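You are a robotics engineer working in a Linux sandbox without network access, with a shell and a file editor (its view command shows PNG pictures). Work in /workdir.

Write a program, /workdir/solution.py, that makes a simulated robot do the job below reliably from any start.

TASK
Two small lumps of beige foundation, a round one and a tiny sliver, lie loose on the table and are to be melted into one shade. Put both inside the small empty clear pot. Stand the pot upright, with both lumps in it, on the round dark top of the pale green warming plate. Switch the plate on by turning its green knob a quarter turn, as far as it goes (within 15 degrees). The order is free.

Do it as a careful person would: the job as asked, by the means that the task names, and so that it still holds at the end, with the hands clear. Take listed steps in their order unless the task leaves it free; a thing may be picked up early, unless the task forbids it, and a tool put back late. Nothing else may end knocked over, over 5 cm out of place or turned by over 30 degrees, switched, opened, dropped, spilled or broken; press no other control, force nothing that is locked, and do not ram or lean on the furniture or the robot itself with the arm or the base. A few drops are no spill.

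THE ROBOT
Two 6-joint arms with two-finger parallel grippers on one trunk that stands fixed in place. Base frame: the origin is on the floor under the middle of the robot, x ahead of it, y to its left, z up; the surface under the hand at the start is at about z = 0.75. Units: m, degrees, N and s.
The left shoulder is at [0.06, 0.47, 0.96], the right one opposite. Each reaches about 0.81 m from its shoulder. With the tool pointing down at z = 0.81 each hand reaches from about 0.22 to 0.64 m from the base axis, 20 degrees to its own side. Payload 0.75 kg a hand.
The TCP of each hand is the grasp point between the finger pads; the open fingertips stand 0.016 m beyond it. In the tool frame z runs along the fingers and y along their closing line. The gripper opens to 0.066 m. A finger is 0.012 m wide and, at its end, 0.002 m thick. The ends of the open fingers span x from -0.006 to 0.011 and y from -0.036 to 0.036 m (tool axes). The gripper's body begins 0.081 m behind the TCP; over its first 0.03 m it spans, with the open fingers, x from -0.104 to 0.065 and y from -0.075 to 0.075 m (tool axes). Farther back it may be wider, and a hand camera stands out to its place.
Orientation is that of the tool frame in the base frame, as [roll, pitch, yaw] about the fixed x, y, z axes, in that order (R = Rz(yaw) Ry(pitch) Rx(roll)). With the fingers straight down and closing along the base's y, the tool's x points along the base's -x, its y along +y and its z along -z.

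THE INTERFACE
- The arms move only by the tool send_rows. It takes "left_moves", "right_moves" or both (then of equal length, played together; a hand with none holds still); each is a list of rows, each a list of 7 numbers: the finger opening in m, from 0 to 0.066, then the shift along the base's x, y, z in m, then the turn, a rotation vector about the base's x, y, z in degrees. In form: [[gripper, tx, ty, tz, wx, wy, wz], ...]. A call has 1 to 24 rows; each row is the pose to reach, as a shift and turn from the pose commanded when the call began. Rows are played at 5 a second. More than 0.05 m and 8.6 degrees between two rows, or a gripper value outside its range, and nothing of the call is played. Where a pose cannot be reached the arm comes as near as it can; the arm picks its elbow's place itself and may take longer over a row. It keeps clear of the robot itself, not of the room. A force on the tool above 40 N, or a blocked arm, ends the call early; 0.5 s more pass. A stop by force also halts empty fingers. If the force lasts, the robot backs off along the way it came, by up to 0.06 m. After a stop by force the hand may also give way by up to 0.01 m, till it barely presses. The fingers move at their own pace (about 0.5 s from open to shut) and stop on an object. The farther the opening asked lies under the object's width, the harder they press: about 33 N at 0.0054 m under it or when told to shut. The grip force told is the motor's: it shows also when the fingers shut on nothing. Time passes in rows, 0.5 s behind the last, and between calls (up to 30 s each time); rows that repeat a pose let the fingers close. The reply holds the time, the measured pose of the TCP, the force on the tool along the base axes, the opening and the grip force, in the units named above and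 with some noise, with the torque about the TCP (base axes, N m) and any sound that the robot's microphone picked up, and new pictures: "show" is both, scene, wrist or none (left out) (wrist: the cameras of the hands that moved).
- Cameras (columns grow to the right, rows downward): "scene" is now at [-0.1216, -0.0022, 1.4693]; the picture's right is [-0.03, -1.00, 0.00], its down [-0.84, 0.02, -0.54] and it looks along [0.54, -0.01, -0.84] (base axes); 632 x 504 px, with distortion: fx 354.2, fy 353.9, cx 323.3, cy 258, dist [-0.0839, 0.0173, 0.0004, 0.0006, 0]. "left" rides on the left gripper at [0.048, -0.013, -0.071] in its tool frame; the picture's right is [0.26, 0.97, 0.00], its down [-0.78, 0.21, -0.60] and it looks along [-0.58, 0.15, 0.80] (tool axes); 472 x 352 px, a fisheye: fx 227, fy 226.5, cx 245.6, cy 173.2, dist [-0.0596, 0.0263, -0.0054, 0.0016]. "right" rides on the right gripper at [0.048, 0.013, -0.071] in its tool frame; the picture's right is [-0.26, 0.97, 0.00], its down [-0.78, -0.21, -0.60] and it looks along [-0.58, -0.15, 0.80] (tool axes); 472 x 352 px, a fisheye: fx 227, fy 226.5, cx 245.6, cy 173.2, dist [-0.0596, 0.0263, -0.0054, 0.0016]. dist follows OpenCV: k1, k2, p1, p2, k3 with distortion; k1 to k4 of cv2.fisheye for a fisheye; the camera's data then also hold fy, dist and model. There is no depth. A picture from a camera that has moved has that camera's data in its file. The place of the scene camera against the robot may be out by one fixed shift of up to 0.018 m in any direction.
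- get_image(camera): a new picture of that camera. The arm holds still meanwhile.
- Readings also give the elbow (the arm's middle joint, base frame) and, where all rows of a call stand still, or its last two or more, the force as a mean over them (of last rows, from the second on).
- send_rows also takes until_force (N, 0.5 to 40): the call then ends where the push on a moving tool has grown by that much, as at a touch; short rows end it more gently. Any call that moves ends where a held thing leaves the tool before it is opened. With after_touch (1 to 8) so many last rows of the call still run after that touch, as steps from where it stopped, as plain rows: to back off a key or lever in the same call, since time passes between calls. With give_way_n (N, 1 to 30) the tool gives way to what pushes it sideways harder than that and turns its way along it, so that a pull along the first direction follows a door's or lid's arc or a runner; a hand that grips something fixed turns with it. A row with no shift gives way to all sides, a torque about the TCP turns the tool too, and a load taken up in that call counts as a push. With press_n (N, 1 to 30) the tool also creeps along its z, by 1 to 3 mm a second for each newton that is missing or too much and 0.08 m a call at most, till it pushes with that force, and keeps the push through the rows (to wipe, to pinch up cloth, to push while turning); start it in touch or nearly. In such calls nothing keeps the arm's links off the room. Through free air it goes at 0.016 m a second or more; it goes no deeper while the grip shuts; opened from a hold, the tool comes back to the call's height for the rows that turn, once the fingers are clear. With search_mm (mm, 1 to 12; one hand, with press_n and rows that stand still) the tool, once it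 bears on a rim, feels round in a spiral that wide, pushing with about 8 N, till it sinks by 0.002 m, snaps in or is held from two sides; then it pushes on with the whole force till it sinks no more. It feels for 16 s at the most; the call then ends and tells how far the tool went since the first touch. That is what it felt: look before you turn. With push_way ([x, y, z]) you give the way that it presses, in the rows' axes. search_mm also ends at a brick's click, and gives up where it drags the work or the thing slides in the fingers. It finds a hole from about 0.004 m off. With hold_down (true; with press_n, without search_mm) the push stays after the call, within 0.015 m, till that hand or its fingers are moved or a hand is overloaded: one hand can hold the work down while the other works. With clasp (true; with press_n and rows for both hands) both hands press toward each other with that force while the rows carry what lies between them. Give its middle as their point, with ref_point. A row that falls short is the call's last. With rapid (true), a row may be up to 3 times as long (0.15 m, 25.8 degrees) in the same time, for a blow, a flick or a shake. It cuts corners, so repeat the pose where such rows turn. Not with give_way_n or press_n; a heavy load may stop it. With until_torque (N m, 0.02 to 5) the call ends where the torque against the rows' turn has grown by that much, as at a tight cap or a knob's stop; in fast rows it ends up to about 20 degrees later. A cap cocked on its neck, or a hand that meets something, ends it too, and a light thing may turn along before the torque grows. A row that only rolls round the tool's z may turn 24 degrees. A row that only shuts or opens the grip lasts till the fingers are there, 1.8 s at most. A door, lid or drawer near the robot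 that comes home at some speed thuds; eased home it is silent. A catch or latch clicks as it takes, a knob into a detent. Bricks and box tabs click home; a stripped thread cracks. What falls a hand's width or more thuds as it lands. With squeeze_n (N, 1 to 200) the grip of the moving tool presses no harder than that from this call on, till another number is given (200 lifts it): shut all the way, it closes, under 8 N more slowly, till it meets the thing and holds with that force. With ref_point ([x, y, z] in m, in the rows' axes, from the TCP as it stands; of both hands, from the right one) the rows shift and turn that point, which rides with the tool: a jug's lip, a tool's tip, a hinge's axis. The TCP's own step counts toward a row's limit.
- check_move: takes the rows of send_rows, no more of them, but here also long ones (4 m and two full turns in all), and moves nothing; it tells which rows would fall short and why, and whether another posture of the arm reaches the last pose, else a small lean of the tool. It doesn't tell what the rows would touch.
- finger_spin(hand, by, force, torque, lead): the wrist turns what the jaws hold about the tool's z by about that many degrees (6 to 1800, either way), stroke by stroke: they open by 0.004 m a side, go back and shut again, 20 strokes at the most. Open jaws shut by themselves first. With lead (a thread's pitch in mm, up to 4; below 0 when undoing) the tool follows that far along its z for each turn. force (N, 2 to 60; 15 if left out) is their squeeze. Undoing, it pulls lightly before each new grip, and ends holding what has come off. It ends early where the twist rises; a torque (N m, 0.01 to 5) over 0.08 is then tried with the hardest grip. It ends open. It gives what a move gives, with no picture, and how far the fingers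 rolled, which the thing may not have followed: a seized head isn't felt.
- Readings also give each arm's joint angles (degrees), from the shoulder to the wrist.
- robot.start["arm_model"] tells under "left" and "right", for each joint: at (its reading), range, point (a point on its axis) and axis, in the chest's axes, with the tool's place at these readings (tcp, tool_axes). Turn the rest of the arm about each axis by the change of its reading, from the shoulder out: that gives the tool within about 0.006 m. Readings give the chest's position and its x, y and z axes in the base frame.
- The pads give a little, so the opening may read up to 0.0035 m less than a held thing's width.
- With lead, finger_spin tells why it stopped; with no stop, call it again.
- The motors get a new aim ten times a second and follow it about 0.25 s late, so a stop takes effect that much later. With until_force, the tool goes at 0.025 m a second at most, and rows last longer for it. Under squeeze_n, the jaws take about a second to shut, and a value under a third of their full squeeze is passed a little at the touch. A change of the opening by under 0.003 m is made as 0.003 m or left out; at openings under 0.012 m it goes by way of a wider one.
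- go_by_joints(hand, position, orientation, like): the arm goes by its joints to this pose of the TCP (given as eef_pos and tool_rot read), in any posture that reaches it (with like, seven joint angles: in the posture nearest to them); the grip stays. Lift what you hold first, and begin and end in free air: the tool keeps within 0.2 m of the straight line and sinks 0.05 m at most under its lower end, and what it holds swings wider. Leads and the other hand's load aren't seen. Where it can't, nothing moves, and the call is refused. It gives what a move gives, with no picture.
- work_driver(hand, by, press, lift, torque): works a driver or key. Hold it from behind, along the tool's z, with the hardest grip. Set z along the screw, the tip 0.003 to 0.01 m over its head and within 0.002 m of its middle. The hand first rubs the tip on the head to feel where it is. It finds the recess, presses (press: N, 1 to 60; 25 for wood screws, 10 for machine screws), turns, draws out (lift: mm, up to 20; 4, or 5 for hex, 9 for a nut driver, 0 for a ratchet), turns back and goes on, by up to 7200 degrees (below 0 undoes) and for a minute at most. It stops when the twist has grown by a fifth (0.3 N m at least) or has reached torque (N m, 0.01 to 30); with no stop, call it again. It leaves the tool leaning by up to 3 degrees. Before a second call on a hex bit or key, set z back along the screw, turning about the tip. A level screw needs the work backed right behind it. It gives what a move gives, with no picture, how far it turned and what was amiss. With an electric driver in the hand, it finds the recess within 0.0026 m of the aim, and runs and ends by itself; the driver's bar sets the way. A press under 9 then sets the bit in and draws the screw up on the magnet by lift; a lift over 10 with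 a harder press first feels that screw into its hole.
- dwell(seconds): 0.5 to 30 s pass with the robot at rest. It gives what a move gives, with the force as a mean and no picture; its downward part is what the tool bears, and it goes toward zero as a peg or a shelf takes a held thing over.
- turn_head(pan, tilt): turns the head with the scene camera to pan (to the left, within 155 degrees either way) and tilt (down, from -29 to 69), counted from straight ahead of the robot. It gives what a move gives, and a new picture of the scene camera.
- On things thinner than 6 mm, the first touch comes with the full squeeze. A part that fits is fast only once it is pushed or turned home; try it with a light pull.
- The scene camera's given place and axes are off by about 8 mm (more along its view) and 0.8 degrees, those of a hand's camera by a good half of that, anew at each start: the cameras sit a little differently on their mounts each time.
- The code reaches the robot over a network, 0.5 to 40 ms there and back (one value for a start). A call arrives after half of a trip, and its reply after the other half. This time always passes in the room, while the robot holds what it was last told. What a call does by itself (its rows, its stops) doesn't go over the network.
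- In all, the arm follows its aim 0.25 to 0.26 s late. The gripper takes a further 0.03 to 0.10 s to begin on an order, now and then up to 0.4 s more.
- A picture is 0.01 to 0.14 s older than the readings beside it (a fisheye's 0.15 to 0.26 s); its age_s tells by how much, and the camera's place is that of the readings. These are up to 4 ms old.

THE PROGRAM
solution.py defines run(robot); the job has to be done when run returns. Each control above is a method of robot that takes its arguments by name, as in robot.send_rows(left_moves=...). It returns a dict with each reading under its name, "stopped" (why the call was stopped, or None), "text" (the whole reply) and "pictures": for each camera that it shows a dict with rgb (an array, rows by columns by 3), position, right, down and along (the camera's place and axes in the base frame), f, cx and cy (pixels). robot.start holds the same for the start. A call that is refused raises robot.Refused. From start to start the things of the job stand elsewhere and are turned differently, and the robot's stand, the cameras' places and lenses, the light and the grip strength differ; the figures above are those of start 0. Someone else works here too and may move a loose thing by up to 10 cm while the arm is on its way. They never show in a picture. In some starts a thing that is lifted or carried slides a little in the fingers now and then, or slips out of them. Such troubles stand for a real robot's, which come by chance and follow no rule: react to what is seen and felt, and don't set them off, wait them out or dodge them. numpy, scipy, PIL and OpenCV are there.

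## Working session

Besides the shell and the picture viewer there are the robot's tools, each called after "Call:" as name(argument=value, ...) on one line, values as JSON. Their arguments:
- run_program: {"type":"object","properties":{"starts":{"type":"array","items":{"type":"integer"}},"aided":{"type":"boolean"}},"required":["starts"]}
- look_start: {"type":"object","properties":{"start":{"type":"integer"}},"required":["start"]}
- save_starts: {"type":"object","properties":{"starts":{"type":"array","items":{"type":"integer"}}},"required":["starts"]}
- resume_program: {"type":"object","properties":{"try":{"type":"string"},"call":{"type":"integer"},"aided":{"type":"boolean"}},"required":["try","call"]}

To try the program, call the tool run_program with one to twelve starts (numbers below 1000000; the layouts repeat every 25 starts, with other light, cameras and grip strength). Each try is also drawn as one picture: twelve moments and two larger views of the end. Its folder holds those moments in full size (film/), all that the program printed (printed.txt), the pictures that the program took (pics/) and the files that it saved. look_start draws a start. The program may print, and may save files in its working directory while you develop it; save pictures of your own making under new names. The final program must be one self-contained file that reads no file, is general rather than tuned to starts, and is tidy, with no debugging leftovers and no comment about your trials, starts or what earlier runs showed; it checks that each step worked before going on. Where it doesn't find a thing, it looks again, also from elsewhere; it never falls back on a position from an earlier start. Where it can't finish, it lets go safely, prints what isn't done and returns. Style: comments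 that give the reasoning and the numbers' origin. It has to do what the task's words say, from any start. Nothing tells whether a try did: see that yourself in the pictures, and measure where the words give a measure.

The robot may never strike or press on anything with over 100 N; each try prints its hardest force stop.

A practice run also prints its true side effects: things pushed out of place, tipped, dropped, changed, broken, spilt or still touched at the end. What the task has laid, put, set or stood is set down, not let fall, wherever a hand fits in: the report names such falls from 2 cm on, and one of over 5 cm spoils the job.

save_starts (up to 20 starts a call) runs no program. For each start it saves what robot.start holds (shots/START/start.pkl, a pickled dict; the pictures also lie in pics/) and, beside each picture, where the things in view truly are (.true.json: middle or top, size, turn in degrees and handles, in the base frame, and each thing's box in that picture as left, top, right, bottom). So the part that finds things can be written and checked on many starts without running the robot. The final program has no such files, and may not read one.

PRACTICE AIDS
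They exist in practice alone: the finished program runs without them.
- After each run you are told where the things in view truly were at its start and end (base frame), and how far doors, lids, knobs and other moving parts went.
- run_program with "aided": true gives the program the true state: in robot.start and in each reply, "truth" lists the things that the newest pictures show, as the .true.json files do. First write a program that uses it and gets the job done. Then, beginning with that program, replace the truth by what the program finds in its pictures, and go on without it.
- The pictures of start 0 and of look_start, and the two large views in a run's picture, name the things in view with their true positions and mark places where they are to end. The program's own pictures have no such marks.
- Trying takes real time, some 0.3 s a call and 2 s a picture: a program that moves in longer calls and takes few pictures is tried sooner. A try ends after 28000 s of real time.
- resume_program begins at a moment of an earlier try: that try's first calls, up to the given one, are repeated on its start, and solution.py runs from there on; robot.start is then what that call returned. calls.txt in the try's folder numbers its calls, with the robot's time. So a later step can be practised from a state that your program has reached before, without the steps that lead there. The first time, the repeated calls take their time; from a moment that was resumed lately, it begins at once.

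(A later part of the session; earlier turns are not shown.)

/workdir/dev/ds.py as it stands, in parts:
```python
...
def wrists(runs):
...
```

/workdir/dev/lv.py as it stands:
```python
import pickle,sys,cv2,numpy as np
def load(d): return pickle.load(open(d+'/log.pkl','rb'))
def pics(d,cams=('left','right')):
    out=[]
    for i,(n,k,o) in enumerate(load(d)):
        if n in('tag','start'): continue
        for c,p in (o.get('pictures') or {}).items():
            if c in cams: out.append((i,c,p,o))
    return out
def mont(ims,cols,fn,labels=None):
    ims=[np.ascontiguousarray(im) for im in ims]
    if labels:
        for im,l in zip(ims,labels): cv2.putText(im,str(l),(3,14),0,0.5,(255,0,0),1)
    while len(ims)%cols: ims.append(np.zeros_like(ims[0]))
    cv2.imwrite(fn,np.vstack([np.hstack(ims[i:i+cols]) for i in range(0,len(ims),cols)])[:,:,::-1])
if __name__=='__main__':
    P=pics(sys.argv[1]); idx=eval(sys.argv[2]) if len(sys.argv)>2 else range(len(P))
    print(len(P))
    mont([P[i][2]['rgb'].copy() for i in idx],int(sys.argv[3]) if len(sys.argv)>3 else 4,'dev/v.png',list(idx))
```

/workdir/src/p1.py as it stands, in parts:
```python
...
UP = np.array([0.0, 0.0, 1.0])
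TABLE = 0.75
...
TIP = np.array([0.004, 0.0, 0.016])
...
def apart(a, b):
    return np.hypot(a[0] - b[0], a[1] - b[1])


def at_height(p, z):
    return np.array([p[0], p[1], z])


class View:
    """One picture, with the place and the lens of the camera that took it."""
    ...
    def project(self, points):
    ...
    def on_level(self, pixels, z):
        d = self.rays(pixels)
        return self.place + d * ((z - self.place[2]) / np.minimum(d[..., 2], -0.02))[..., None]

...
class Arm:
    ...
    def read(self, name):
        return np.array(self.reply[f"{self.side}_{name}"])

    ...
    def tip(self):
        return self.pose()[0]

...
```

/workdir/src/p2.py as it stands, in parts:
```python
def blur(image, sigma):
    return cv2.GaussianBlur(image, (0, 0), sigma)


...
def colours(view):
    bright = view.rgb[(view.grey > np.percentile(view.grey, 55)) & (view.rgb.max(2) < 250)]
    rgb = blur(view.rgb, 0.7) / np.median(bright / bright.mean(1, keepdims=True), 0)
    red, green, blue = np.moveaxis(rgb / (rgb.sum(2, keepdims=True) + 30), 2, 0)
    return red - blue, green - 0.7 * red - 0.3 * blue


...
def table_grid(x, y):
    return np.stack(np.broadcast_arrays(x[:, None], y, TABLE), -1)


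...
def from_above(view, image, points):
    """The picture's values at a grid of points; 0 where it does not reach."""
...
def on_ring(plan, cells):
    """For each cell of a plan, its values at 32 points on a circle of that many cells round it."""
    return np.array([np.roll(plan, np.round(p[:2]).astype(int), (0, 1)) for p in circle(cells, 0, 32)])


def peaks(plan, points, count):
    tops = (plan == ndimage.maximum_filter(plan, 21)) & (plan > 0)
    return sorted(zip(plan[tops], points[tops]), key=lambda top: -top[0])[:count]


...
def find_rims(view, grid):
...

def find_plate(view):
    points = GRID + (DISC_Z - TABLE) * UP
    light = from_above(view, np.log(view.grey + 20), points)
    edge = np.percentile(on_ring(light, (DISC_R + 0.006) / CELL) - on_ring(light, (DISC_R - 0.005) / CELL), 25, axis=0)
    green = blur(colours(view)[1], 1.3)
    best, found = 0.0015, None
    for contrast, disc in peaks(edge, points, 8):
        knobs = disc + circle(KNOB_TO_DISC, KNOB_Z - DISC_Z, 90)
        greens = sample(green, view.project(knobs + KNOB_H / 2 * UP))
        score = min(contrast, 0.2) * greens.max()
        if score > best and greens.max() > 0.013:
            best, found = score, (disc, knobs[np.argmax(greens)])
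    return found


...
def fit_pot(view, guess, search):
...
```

```bash
cd /workdir && grep -v -E "knob|turned|touch" runs/025_start8/dbg.txt | cut -c1-170; for s in 1 2 13 14 16; do echo == $s; grep -E "in fingers|in pot|!!|set down|check|grip [srp]" runs/025_start$s/dbg.txt | cut -c1-130; done
```

```text
[3] survey 0 [('sliver', [331.0, 36.0]), ('round', [350.0, -44.0]), ('pot', [288.0, -48.0])] [[668.0, 180.0], [622.0, 125.0]]
[9] round [343.9 -17.  756. ] [14.8 16.3] 1.00 0
[11] round [343.6 -16.8 756. ] [14.6 15.8] 1.00 0
[14] cam [-6.27  0.77  6.77] [-0.11  0.65  0.22 -0.69]
[29] offsets [ -0.59   0.14  -3.68  -0.87  -0.13  -0.49 -10.44 -21.91] [-0.24 -0.28  0.2  -0.25 -0.09 -0.02  0.26  0.19 -0.02 -0.04 -0.53 -0.02 -0.02  0.51]
[29] true [-5.8 -8.7  0. ]
[29] shift [-17.3   5.6   0. ]
[31] survey 0 [('sliver', [314.0, 41.0]), ('round', [333.0, -39.0]), ('pot', [270.0, -42.0])] [[650.0, 186.0], [608.0, 128.0]]
[88] pot ['0.73'] 0.26 [270.3 -40.  751.7]
[88] in pot 0.0 0.0 true [42. 83. -5.] [62.  3. -2.]
[90] sliver [315.3  42.6 753. ] [3.2 9.3] 1.00 176
[95] sliver [314.8  42.2 753. ] [3.6 9.9] 1.00 176
[106] down 37.75 [-1.7 -1.3  3.1] 4.6
[108] !! stopped in row 3 (left hand): the held thing left the tool; the commanded pose is now the measured one 0.0 26.9 [ 2.8 -4.5  0.6]
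[110] grip sliver 50 90 0.0 26.4 [ 0.8  0.6 -0.5]
[111] lifted 1.6 0.6
[112] in fingers sliver 14.5 gap 1.6 true z 799.0
[114] pot ['0.78'] 0.30 [270.2 -40.  750.7]
[121] release [-0.3  0.3 -0.5] 1.6 dip 85
[124] in fingers sliver 1.0 gap 9.0 true z 758.0
[126] in fingers sliver 0.0 gap 40.0 true z 758.0
[129] pot ['0.69'] 0.26 [270.2 -40.5 748.3]
[129] in pot 77.5 [ 6.6 -3.7  7. ] true [ 6. -3.  0.] [62.  3. -2.]
[131] round [332.9 -39.1 756. ] [14.8 16.3] 1.00 176
[136] round [332.7 -38.7 756. ] [15.3 17.3] 1.00 176
[147] down 231.75 [-0.4  0.9  5.4] 16.5
[153] grip round 0 82 14.4 1.6 [ 0.6  0.3 -0.6]
[154] lifted 14.4 1.3
[155] in fingers round 112.75 gap 14.4 true z 801.0
[157] pot ['0.66'] 0.28 [269.9 -39.9 750.7]
[163] release [ 0.3  0.6 -0.2] 14.4 dip 85
[166] in fingers round 0.0 gap 20.5 true z 758.0
[168] in fingers round 0.0 gap 40.6 true z 758.0
[171] pot ['0.35'] 0.20 [270.1 -40.1 748.9]
[171] in pot 266.0 [-0.9 -0.8  7. ] true [ 6. -3.  0.] [-5.  1.  0.]
[174] shift pot [330.  10. 750.]
[178] pot check 269.0
[191] grip pot 0 89 29.8 9.9 [0.4 0.2 0. ]
[192] lifted 29.8 9.7
[203] set down 1.9 [-0.5  3.7  1.9] 29.8 [-59.55  61.83  55.87   3.9   63.9    0.2 ]
[209] pot ['0.65'] 0.26 [328.2  13.5 750.5]
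[213] pot ['0.45'] 0.21 [331.3  12.6 747.2]
[219] pot ['0.65'] 0.24 [327.8  13.5 751.9]
[229] pot ['0.57'] 0.20 [333.5  12.2 745.4]
[243] SETBACK the pot is not to be found
[247] survey 0 [('round', [332.0, 12.0])] [[652.0, 178.0], [606.0, 123.0]]
[253] pot ['0.67'] 0.25 [328.   13.5 751.4]
[263] pot ['0.63'] 0.20 [332.1  13.4 746.4]
[277] SETBACK the pot is not to be found
[281] survey 0 [('round', [332.0, 12.0])] [[650.0, 180.0], [604.0, 125.0]]
[287] pot ['0.66'] 0.25 [329.1  14.2 748.9]
[297] pot ['0.61'] 0.19 [328.8  15.2 750.1]
[311] SETBACK the pot is not to be found
[315] survey 0 [('round', [332.0, 12.0])] [[652.0, 178.0], [606.0, 123.0]]
[321] pot ['0.65'] 0.25 [327.7  13.7 751. ]
[331] pot ['0.63'] 0.20 [331.3  14.3 747.4]
[345] SETBACK the pot is not to be found
[349] survey 0 [('round', [332.0, 12.0])] [[650.0, 180.0], [604.0, 125.0]]
[355] pot ['0.61'] 0.23 [328.7  14.7 749.6]
[357] pot ['0.28'] 0.20 [330.   13.4 749. ]
[357] in pot 265.25 [-0.8 -0.8  7. ] true [ 7. -3.  0.] [-4.  0.  0.]
[362] pot check 244.25
[372] grip pot 0 60 29.8 10.1 [ 0.  -0.1 -0.4]
[373] lifted 29.8 9.6
[377] disc [-0.5 -0.6 -0.3] 0.44
[384] set down 4.1 [-2.1  0.3  3.6] 29.8 [-26.4   67.83  42.47   3.6   41.7   -0.2 ]
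[395] check 251.5 [-0.1  0.6  9. ] true [-3.  1.  9.]
== 1
[81] in pot 0.0 0.0 true [ 14. -52.  -5.] [  34. -132.   -2.]
[102] !! stopped in row 3 (left hand): the held thing left the tool; the commanded pose is now the measured one 1.6 3.3 [-1.3  1.6
[104] grip sliver 50 90 1.6 2.4 [ 0.4 -0.6  0.6]
[106] in fingers sliver 29.5 gap 1.4 true z 798.0
[117] in fingers sliver 0.0 gap 8.9 true z 753.0
[119] in fingers sliver 0.0 gap 39.8 true z 753.0
[122] in pot 121.0 [-0.3  1.8  7. ] true [ 0.  2. -5.] [ -63. -146.   -2.]
[142] !! stopped in row 3 (left hand): the held thing left the tool; the commanded pose is now the measured one 14.4 0.0 [ 2.3 -4.
[144] grip round 0 90 11.4 0.1 [ 0.2  0.9 -0.3]
[146] in fingers round 128.0 gap 11.4 true z 805.0
[153] in fingers round 23.0 gap 17.4 true z 760.0
[155] in fingers round 0.0 gap 40.4 true z 760.0
[158] in pot 296.25 [ 0.6 -2.8  7. ] true [ 0.  2. -5.] [ 1. -5.  2.]
[163] pot check 222.75
[172] grip pot 0 62 30.0 10.1 [ 0.3  0.7 -0.1]
[187] set down 1.0 [-2.   0.4  0.9] 29.9 [-18.97  63.83  49.75  -4.7   39.1    0.3 ]
[194] check 231.0 [ 6.1 -5.3  9. ] true [ 2. -2.  9.]
== 2
[90] in pot 0.0 0.0 true [-49. -77.  -5.] [ -30. -157.   -2.]
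[109] grip sliver 60 90 0.0 26.4 [ 0.4 -1.9  0.4]
[111] in fingers sliver 4.75 gap 2.0 true z 798.0
[119] in fingers sliver 2.5 gap 7.8 true z 760.0
[128] in fingers sliver 2.25 gap 8.8 true z 760.0
[134] in fingers sliver 6.25 gap 7.5 true z 760.0
[140] in fingers sliver 6.0 gap 8.2 true z 760.0
[146] in fingers sliver 4.0 gap 9.5 true z 760.0
[152] in fingers sliver 5.5 gap 8.2 true z 760.0
[158] in fingers sliver 0.0 gap 8.5 true z 756.0
[160] in fingers sliver 0.0 gap 40.5 true z 756.0
[163] in pot 149.25 [-5.9 -2.1  7. ] true [-6. -2. -2.] [ -30. -157.   -2.]
[186] grip round 0 89 15.0 1.1 [ 0.1 -0.9  0.5]
[188] in fingers round 114.0 gap 15.0 true z 800.0
[196] in fingers round 0.0 gap 21.8 true z 760.0
[198] in fingers round 0.0 gap 39.8 true z 760.0
[201] in pot 346.5 [-0.5  1.4  7. ] true [-5. -2. -3.] [1. 4. 2.]
[206] pot check 265.0
[222] grip pot 0 38 29.6 9.8 [-0.2 -0.7 -0.3]
[235] set down 1.5 [-1.3 -0.   2. ] 29.6 [-21.3   78.83  30.77  -3.    19.     1.1 ]
[246] check 267.5 [-5.3  1.4  9. ] true [-4.  1.  9.]
== 13
[69] in pot 0.0 0.0 true [-114.  -78.   -5.] [ -94. -158.   -2.]
[88] grip sliver 50 90 2.3 1.3 [-0.  -0.  -0.7]
[90] in fingers sliver 8.75 gap 1.9 true z 797.0
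[97] in fingers sliver 17.0 gap 8.0 true z 796.0
[107] in fingers sliver 0.0 gap 8.0 true z 753.0
[109] in fingers sliver 0.0 gap 39.9 true z 753.0
[112] in pot 109.75 [-2.9 -0.3  7. ] true [-2.  0. -5.] [ -94. -158.   -2.]
[130] grip round 0 90 14.4 1.5 [-0.1 -0.4 -0.3]
[132] in fingers round 108.75 gap 14.4 true z 801.0
[142] in fingers round 8.75 gap 21.3 true z 760.0
[144] in fingers round 0.0 gap 40.3 true z 760.0
[147] in pot 263.5 [ 2.7 -0.3  7. ] true [-3.  1. -5.] [3. 0. 2.]
[153] pot check 273.5
[164] grip pot 40 90 30.0 10.8 [0.3 0.  0.1]
[177] set down 1.4 [-5.   3.4  1.1] 30.0 [-37.45  40.67  98.04   0.7   47.8  -36.9 ]
[185] pot check 257.25
[197] grip pot 0 80 29.6 10.7 [-0.7 -0.2 -0.3]
[209] set down 4.6 [-2.5  0.6  4.3] 29.6 [-14.16  60.53  51.87   0.6   63.2    2.5 ]
[216] check 248.25 [-0.1  2.2  9. ] true [-4.  0.  9.]
== 14
[75] in pot 0.0 0.0 true [ 34. -49.  -5.] [  54. -129.   -2.]
[98] !! stopped in row 3 (left hand): the held thing left the tool; the commanded pose is now the measured one 1.6 2.6 [-3.7  4.4 
[100] grip sliver 50 90 1.6 2.6 [-0.1  1.  -0.2]
[102] in fingers sliver 21.75 gap 1.4 true z 797.0
[112] in fingers sliver 0.0 gap 8.8 true z 754.0
[114] in fingers sliver 0.0 gap 40.0 true z 754.0
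[117] in pot 111.5 [-0.9  2.1  7. ] true [-1.  2. -4.] [  54. -129.   -2.]
[136] grip round 0 90 14.2 0.8 [ 0.2  0.4 -0.1]
[138] in fingers round 109.25 gap 14.2 true z 802.0
[152] in fingers round 7.75 gap 20.3 true z 759.0
[154] in fingers round 0.0 gap 40.3 true z 759.0
[157] in pot 303.5 [ 0.1 -1.6  7. ] true [-1.  5. -4.] [ 0. -4.  1.]
[162] pot check 226.0
[177] grip pot 0 60 29.7 10.0 [-0.2 -0.2  0.4]
[189] set down 1.4 [-0.8 -2.6  4.8] 29.7 [-20.3   73.13  31.77   2.7   45.1    0.  ]
[198] check 236.5 [ 1.2 -5.6  9. ] true [-1. -4.  9.]
== 16
[82] in pot 0.0 0.0 true [-119.   48.   -5.] [-99. -32.  -2.]
[102] grip sliver 50 90 2.1 1.4 [ 0.4  0.  -0.2]
[104] in fingers sliver 32.75 gap 2.1 true z 798.0
[116] in fingers sliver 22.75 gap 8.0 true z 796.0
[128] in fingers sliver 14.75 gap 8.8 true z 796.0
[137] in fingers sliver 2.5 gap 7.8 true z 754.0
[145] in fingers sliver 5.25 gap 8.0 true z 754.0
[155] in fingers sliver 0.75 gap 9.0 true z 754.0
[157] in fingers sliver 0.0 gap 40.1 true z 754.0
[160] in pot 107.5 [ 5.1 -1.   7. ] true [ 6.  0. -4.] [-100.  -33.   -2.]
[179] grip round 0 90 13.2 2.1 [ 0.5 -0.1 -0.3]
[181] in fingers round 110.0 gap 13.2 true z 801.0
[188] in fingers round 0.0 gap 20.2 true z 760.0
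[190] in fingers round 0.0 gap 40.1 true z 760.0
[193] in pot 265.25 [0.4 1.7 7. ] true [ 5.  0. -4.] [-3.  3.  2.]
[198] pot check 194.75
[208] grip pot 0 57 29.8 12.2 [ 0.3 -0.5  0.4]
[219] set down 5.0 [-1.9 -0.9  5.3] 29.6 [-21.2   72.83  32.47   2.1   41.6    0.5 ]
[228] check 186.75 [-2.2 -3.4  9. ] true [-2. -5.  9.]
```

```bash
cd /workdir && cat dev/cv.py && python3 dev/cv.py runs/025_start8 "[207,209,211,213,215,357]" 3
```

```text
"""cv.py RUN calls [cols] [crop]: pictures by call number"""
import sys,pickle,cv2,numpy as np
sys.path.insert(0,'/workdir/dev')
from lv import mont
L=[e for e in pickle.load(open(sys.argv[1]+'/log.pkl','rb')) if e[0]!='tag']
ims=[];lab=[]
for i in eval(sys.argv[2]):
    while not L[i][2].get('pictures'): i+=1
    c,p=list(L[i][2]['pictures'].items())[0]; im=p['rgb']
    if c=='scene': im=cv2.resize(im[140:340,140:408],(472,352),interpolation=cv2.INTER_CUBIC)
    if len(sys.argv)>4: im=cv2.resize(im[50:200,170:330],None,fx=2,fy=2,interpolation=cv2.INTER_CUBIC)
    ims.append(im.copy()); lab.append(i)
mont(ims,int(sys.argv[3]) if len(sys.argv)>3 else 4,'dev/v.png',lab)
```

View /workdir/dev/v.png

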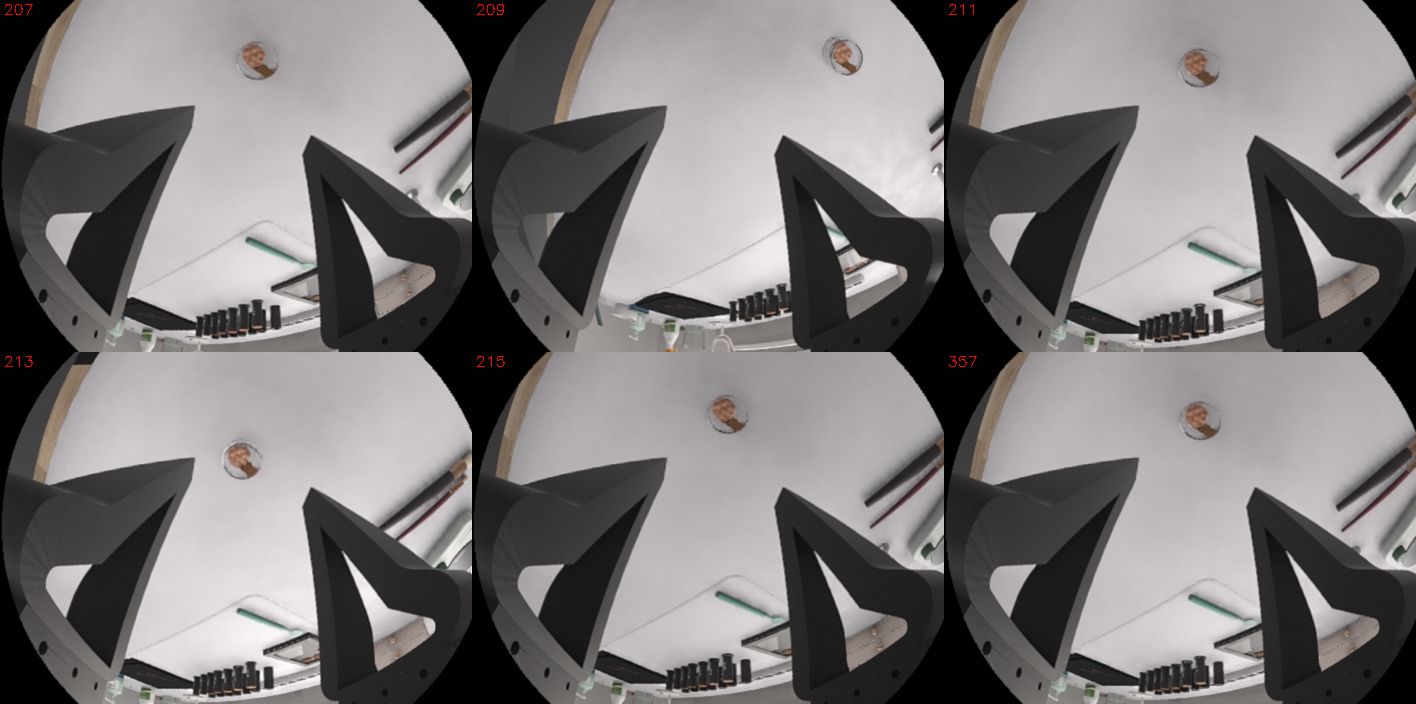

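```bash
cd /workdir && cat dev/ds.py; cat dev/e3.py
```

```text
import sys,json,pickle,glob,os,numpy as np
sys.path.insert(0,'/workdir/dev')
from lv import mont
np.set_printoptions(precision=2,suppress=True,linewidth=190)
def key(t): return t['name']+(' top' if 'top' in t else '')
def pos(t): return np.array(t.get('centre',t.get('top')))
def scenes(runs='runs/00[789]*',shots='shots/*'):
    out=[]
    for d in sorted(glob.glob(shots),key=lambda d:int(d.split('/')[1])):
        st=pickle.load(open(d+'/start.pkl','rb')); T={key(t):pos(t) for t in json.load(open(d+'/pics/000_scene.true.json'))['things']}
        out.append((d[6:],st['pictures']['scene'],T))
    for d in sorted(glob.glob(runs)):
        if not os.path.exists(d+'/log.pkl'): continue
        for n,k,o in pickle.load(open(d+'/log.pkl','rb')):
            if n=='turn_head': out.append((d[5:8]+':'+d[14:],o['pictures']['scene'],{key(t):pos(t) for t in o.get('truth') or []}))
    return out
def wrists(runs):
    out=[]
    for d in sorted(glob.glob(runs)):
        if not os.path.exists(d+'/log.pkl'): continue
        L=pickle.load(open(d+'/log.pkl','rb')); c=-1
        for i,(n,k,o) in enumerate(L):
            if n!='tag': c+=1
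            if n=='get_image' and k['camera']!='scene':
                p=dict(o['pictures'][k['camera']])
                if i+1<len(L) and L[i+1][0]=='tag' and L[i+1][2][0]=='view':
                    t=L[i+1][2]; p.update(position=t[1],right=t[2][:,0],down=t[2][:,1],along=t[2][:,2],tcp=t[3],tool=t[4],gap=t[5])
                out.append(('%s:%s:%d'%(d[5:8],d[14:],c),p,{key(t):pos(t) for t in o.get('truth') or []},{key(t):t for t in o.get('truth') or []}))
    return out
from ds import *
exec(open('src/p1.py').read()+open('src/p2.py').read())
R=[];E=[]
for name,p,T in scenes():
    v=View(p); O=ndimage.uniform_filter(open_table(v)*1.0,45); F=[(q*min(O[cell(c)]/0.6,1),c) for q,c in find_rims(v,GRID)]; t=T['sample pot']
    f=max([(q,*c[:2]) for q,c in F if apart(c,t)>0.045],default=(0,0,0))
    R.append((max([q for q,c in F if apart(c,t)<0.045],default=0),*f,name))
    pl=find_plate(v); r=min(find_lumps(v),key=lambda l:apart(l['place'],T['sand foundation piece']))['place']-T['sand foundation piece']
    if pl and 'warming plate knob' in T: E.append((np.linalg.norm(r[:2])*1000,apart(pl[1]-r,T['warming plate knob'])*1000,name))
print('scene lowest true',['%.2f %.2f(%.2f %.2f) %s'%r for r in sorted(R)[:5]],'highest false',['%.2f %.2f(%.2f %.2f) %s'%r for r in sorted(R,key=lambda r:-r[1])[:5]])
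print(['%.0f %.0f %s'%e for e in sorted(E)[-8:]],['%.0f %.0f %s'%e for e in sorted(E,key=lambda e:e[1])[-6:]])
```

```bash
cd /workdir && cat > dev/mkpots.py <<'E'
# cache of wrist pictures with the pot on the table, hand high enough
from ds import *
exec(open('src/p1.py').read()+open('src/p2.py').read())
out=[]
for name,p,T,TT in wrists(sys.argv[1]):
    if 'sample pot' not in T or 'tcp' not in p: continue
    t=T['sample pot']
    if abs(t[2]-0.758)>0.002 or int(name.split(':')[2])<40: continue
    v=View(p); tip=p['tcp']+p['tool']@TIP
    if tip[2]<TABLE+0.03 or apart(tip,t)>0.13: continue
    px=v.project(t)
    if not(30<px[0]<440 and 25<px[1]<300): continue
    filled='sand foundation piece' in T and apart(T['sand foundation piece'],t)<0.012 and T['sand foundation piece'][2]<0.77
    out.append((name,p,t,filled))
pickle.dump(out,open('dev/pots.pkl','wb')); print(len(out),sum(o[3] for o in out))
E
PYTHONPATH=dev python3 dev/mkpots.py 'runs/02[125]*'
cat > dev/e6.py <<'E'
from ds import *
exec(open('src/p1.py').read()+open('src/p2.py').read())
if len(sys.argv)>1: exec(open(sys.argv[1]).read())
R=[];ims=[];lab=[]
for name,p,t,filled in pickle.load(open('dev/pots.pkl','rb')):
    v=View(p); span=np.arange(-0.15,0.15,0.001)
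    F=find_rims(v,table_grid(t[0]+span,t[1]+span))
    s=max([q for q,c in F if apart(c,t)<0.02],default=0); f=max([q for q,c in F if apart(c,t)>0.02],default=0)
    R.append((s,f,name,filled,v,t))
for fl in (0,1):
    S=[r for r in R if r[3]==fl]
    print('filled' if fl else 'empty',len(S),np.percentile([r[0] for r in S],[0,5,10,25,50,90]),'false',np.percentile([r[1] for r in S],[50,90,99,100]))
for r in sorted(R,key=lambda r:r[0])[:24]:
    c=np.clip(r[4].project(r[5]).astype(int),45,[425,305]); ims.append(cv2.resize(r[4].rgb[c[1]-45:c[1]+45,c[0]-45:c[0]+45].astype(np.uint8),None,fx=2,fy=2,interpolation=cv2.INTER_CUBIC)); lab.append('%s %.2f'%(r[2][1:],r[0]))
mont(ims,8,'dev/v.png',lab)
E
PYTHONPATH=dev python3 dev/e6.py
```

```text
Traceback (most recent call last):
  File "/workdir/dev/mkpots.py", line 2, in <module>
    from ds import *
  File "/workdir/dev/ds.py", line 3, in <module>
    from lv import mont
  File "/workdir/dev/lv.py", line 1, in <module>
    import pickle,sys,cv2,numpy as np
ModuleNotFoundError: No module named 'cv2'
Traceback (most recent call last):
  File "/workdir/dev/e6.py", line 1, in <module>
    from ds import *
  File "/workdir/dev/ds.py", line 3, in <module>
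    from lv import mont
  File "/workdir/dev/lv.py", line 1, in <module>
    import pickle,sys,cv2,numpy as np
ModuleNotFoundError: No module named 'cv2'
```

View /workdir/dev/v.png

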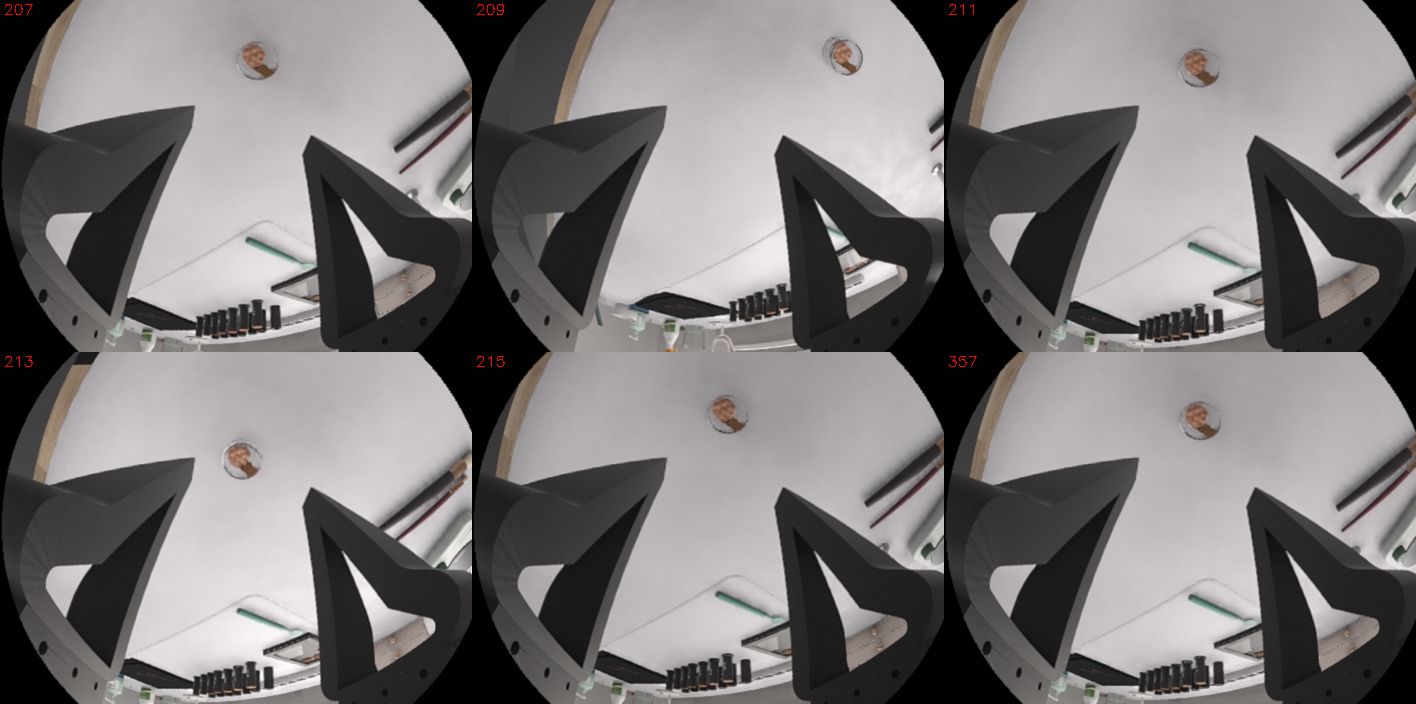

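```bash
cd /workdir && python3 dev/mkpots.py 'runs/02[125]*' && python3 dev/e6.py
```

```text
273 88
empty 185 [0.   0.32 0.53 0.65 0.78 0.97] false [0.16 0.25 0.31 0.34]
filled 88 [0.12 0.16 0.17 0.28 0.39 0.66] false [0.19 0.28 0.3  0.31]
```

View /workdir/dev/v.png

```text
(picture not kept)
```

```bash
cd /workdir && cat > dev/alt1.py <<'E'
def find_rims(view, grid):
    points, step = grid + 0.014 * UP, grid[1, 0, 0] - grid[0, 0, 0]
    half = 0.0028 if view.fisheye else 0.0045
    light = np.log(from_above(view, blur(view.grey, 0.9 if view.fisheye else 0.4), points) + 20)
    inner, rim, outer = (on_ring(light, (0.0128 + d) / step) for d in (-half, 0, half))
    beige = from_above(view, colours(view)[0], points) > 0.03
    beside = np.where(on_ring(beige, (0.0128 - half) / step), outer, np.minimum(inner, outer))
    glassy = (beside > np.log(0.5 * np.percentile(view.grey, 80) + 20)) & (beside - rim < 0.6) & ~on_ring(beige, (0.0128 + half) / step)
    return peaks((np.clip((beside - rim) / 0.05, -0.3, 1) * glassy).mean(0), grid, 4)
E
cat >> dev/e6.py <<'E'
print([(r[2],round(float(r[1]),2)) for r in sorted(R,key=lambda r:-r[1])[:8]])
print([(r[2],round(float(r[0]),2)) for r in sorted(R,key=lambda r:r[0]) if r[3]][:8])
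E
python3 dev/e6.py dev/alt1.py
```

```text
empty 185 [0.   0.37 0.62 0.72 0.83 0.98] false [0.32 0.45 0.51 0.52]
filled 88 [0.45 0.6  0.61 0.66 0.79 0.97] false [0.27 0.39 0.47 0.48]
[('022:8:272', 0.52), ('025:13:76', 0.52), ('025:1:111', 0.51), ('022:7:144', 0.5), ('025:1:122', 0.5), ('022:7:130', 0.5), ('025:1:108', 0.49), ('022:8:286', 0.49)]
[('022:7:244', 0.45), ('022:7:263', 0.55), ('022:5:390', 0.55), ('025:8:207', 0.56), ('025:8:319', 0.6), ('025:8:285', 0.6), ('025:8:261', 0.6), ('025:8:353', 0.61)]
```

```bash
cd /workdir && cat > dev/e7.py <<'E'
from ds import *
exec(open('src/p1.py').read()+open('src/p2.py').read())
exec(open(sys.argv[1]).read())
R=[];ims=[];lab=[]
for name,p,t,filled in pickle.load(open('dev/pots.pkl','rb')):
    if not filled: continue
    v=View(p); span=np.arange(-0.15,0.15,0.001)
    F=find_rims(v,table_grid(t[0]+span,t[1]+span))
    R+=[(q,name,v,c) for q,c in F if apart(c,t)>0.02]
for r in sorted(R,key=lambda r:-r[0])[:16]:
    c=np.clip(r[2].project(r[3]+0.014*UP).astype(int),45,[425,305]); ims.append(cv2.resize(r[2].rgb[c[1]-45:c[1]+45,c[0]-45:c[0]+45].astype(np.uint8),None,fx=2,fy=2,interpolation=cv2.INTER_CUBIC)); lab.append('%s %.2f'%(r[1][1:],r[0]))
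mont(ims,8,'dev/v.png',lab)
E
python3 dev/e7.py dev/alt1.py
```

```text
(no output)
```

View /workdir/dev/v.png

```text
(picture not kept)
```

```bash
cd /workdir && cat > dev/alt1.py <<'E'
def find_rims(view, grid):
    points, step = grid + 0.014 * UP, grid[1, 0, 0] - grid[0, 0, 0]
    half = 0.0028 if view.fisheye else 0.0045
    light = np.log(from_above(view, blur(view.grey, 0.9 if view.fisheye else 0.4), points) + 20)
    inner, rim, outer = (on_ring(light, (0.0128 + d) / step) for d in (-half, 0, half))
    beside = np.minimum(inner, outer)
    glassy = (beside > np.log(0.5 * np.percentile(view.grey, 80) + 20)) & (beside - rim < 0.6)
    votes = np.clip((beside - rim) / 0.05, -0.3, 1) * glassy
    beige = from_above(view, colours(view)[0], points) > 0.04
    votes[on_ring(beige, (0.0128 - half) / step)] = VOTE
    votes[on_ring(beige, (0.0128 + half) / step)] = -1
    return peaks(votes.mean(0), grid, 4)
E
for v in 0.5 0.7; do (cat dev/alt1.py; echo VOTE=$v) > dev/alt2.py; python3 dev/e6.py dev/alt2.py; done
```

```text
empty 185 [0.   0.37 0.6  0.7  0.78 0.97] false [0.21 0.3  0.45 0.5 ]
filled 88 [0.25 0.38 0.4  0.46 0.6  0.74] false [0.15 0.19 0.28 0.29]
[('022:5:300', 0.5), ('022:4:154', 0.48), ('025:16:181', 0.44), ('022:5:297', 0.41), ('025:14:140', 0.41), ('022:6:366', 0.36), ('025:13:134', 0.36), ('025:16:183', 0.36)]
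[('022:7:244', 0.25), ('022:5:390', 0.32), ('025:8:207', 0.35), ('025:8:285', 0.37), ('022:5:373', 0.38), ('025:8:319', 0.38), ('022:7:263', 0.38), ('025:8:317', 0.38)]
empty 185 [0.   0.38 0.6  0.72 0.79 0.97] false [0.25 0.41 0.61 0.7 ]
filled 88 [0.33 0.46 0.48 0.54 0.68 0.82] false [0.18 0.22 0.3  0.33]
[('022:5:300', 0.7), ('022:4:154', 0.68), ('025:14:140', 0.59), ('022:5:297', 0.57), ('025:13:134', 0.54), ('025:16:183', 0.54), ('025:2:190', 0.54), ('025:16:181', 0.52)]
[('022:7:244', 0.33), ('022:5:390', 0.4), ('025:8:207', 0.43), ('022:7:263', 0.45), ('025:8:285', 0.46), ('025:8:319', 0.46), ('025:8:317', 0.46), ('025:8:283', 0.47)]
```

```bash
cd /workdir && python3 - <<'E'
p=open('src/p2.py').read()
old=p[p.index("def find_rims("):p.index("def find_plate(")]
new='''def find_rims(view, grid, filled=False):
    points, step = grid + 0.014 * UP, grid[1, 0, 0] - grid[0, 0, 0]
    half = 0.0028 if view.fisheye else 0.0045
    rings = (0.0128 + np.array([-half, 0, half])) / step
    light = np.log(from_above(view, blur(view.grey, 0.9 if view.fisheye else 0.4), points) + 20)
    inner, rim, outer = (on_ring(light, ring) for ring in rings)
    beside = np.minimum(inner, outer)
    glassy = (beside > np.log(0.5 * np.percentile(view.grey, 80) + 20)) & (beside - rim < 0.6)
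    votes = np.clip((beside - rim) / 0.05, -0.3, 1) * glassy
    if filled:
        beige = from_above(view, colours(view)[0], points) > 0.04
        votes[on_ring(beige, rings[0])] = 0.75
        votes[on_ring(beige, rings[2])] = -1
    return peaks(votes.mean(0), grid, 4)


'''
open('src/p2.py','w').write(p.replace(old,new))
E
cat > dev/e8.py <<'E'
from ds import *
exec(open('src/p1.py').read()+open('src/p2.py').read())
for name,p,t,filled in pickle.load(open('dev/pots.pkl','rb')):
    if not name.startswith('025') or name.startswith('025:8') and 215<int(name.split(':')[2])<355: continue
    tip=p['tcp']+p['tool']@TIP
    if apart(tip,t)>0.035: continue
    v=View(p); span=np.arange(-0.04,0.04,0.001)
    q,c=find_rims(v,table_grid(t[0]+span,t[1]+span),filled)[0]
    foot,ql=fit_pot(v,at_height(c,TABLE),0.005); e=v.on_level(v.project(foot+0.014*UP),TABLE+0.014)
    print(name,'F' if filled else ' ','z %.0f dip %.0f'%((tip[2]-TABLE)*1000,np.degrees(np.arcsin(-p['tool'][2,2]))),'%.2f'%q,np.round((e-t)[:2]*1000,1))
E
python3 dev/e8.py | awk '{print}' | grep -v " z 4[4-9] " | column -c 180
```

```text
bash: column: command not found
```

```bash
cd /workdir && python3 dev/e8.py | grep -v " z 4[4-9] " | cut -c5- | paste - - - 
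```

```text
1:81   z 86 dip 90 0.73 [ 8.3 11.1]	1:111   z 68 dip 90 0.77 [ 7.9 12.6]	1:122   z 84 dip 90 0.58 [ 7.5 12.3]
1:158 F z 86 dip 90 0.75 [ 6.6 13. ]	1:163 F z 38 dip 62 0.81 [ 9.5 12.9]	13:69   z 88 dip 89 0.72 [13.2 -1. ]
13:112   z 86 dip 90 0.65 [12.7 -0.9]	13:147 F z 85 dip 90 0.59 [12.5 -0.5]	13:153 F z 36 dip 90 0.77 [12.  -0.9]
13:181 F z 84 dip 90 0.51 [12.5 -0.2]	13:185 F z 36 dip 80 0.84 [12.   0.5]	14:75   z 85 dip 90 0.68 [-6.3 -4.5]
14:117   z 84 dip 90 0.65 [-6.1 -4.6]	14:157 F z 86 dip 90 0.71 [-6.2 -4.7]	14:162 F z 38 dip 60 0.76 [-7.3 -5.6]
16:82   z 88 dip 89 0.72 [-7.6 -4.6]	16:160   z 84 dip 89 0.76 [-8.  -4.4]	16:193 F z 85 dip 89 0.63 [-8.8 -4. ]
16:198 F z 40 dip 57 0.68 [-7.6 -3.7]	2:90   z 85 dip 90 0.86 [5.3 6. ]	2:163   z 85 dip 90 0.52 [3.7 4.8]
2:201 F z 86 dip 90 0.75 [3.8 5. ]	2:206 F z 39 dip 38 0.61 [4.4 7. ]	8:88   z 82 dip 83 0.73 [-6.4 -7.3]
8:129   z 86 dip 83 0.70 [-7.1 -7.2]	8:171 F z 86 dip 83 0.62 [-7.1 -6.9]	8:178 F z 33 dip 89 0.64 [-7.2 -6.7]
8:207 F z 85 dip 88 0.45 [-5.1 -8.3]	8:211 F z 84 dip 89 0.52 [-5.6 -8.2]	8:213 F z 84 dip 90 0.74 [-4.5 -8.6]
8:215 F z 84 dip 89 0.54 [-5.  -8.5]	8:357 F z 84 dip 89 0.60 [-5.2 -8.5]	8:362 F z 38 dip 60 0.77 [-5.9 -9. ]
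```

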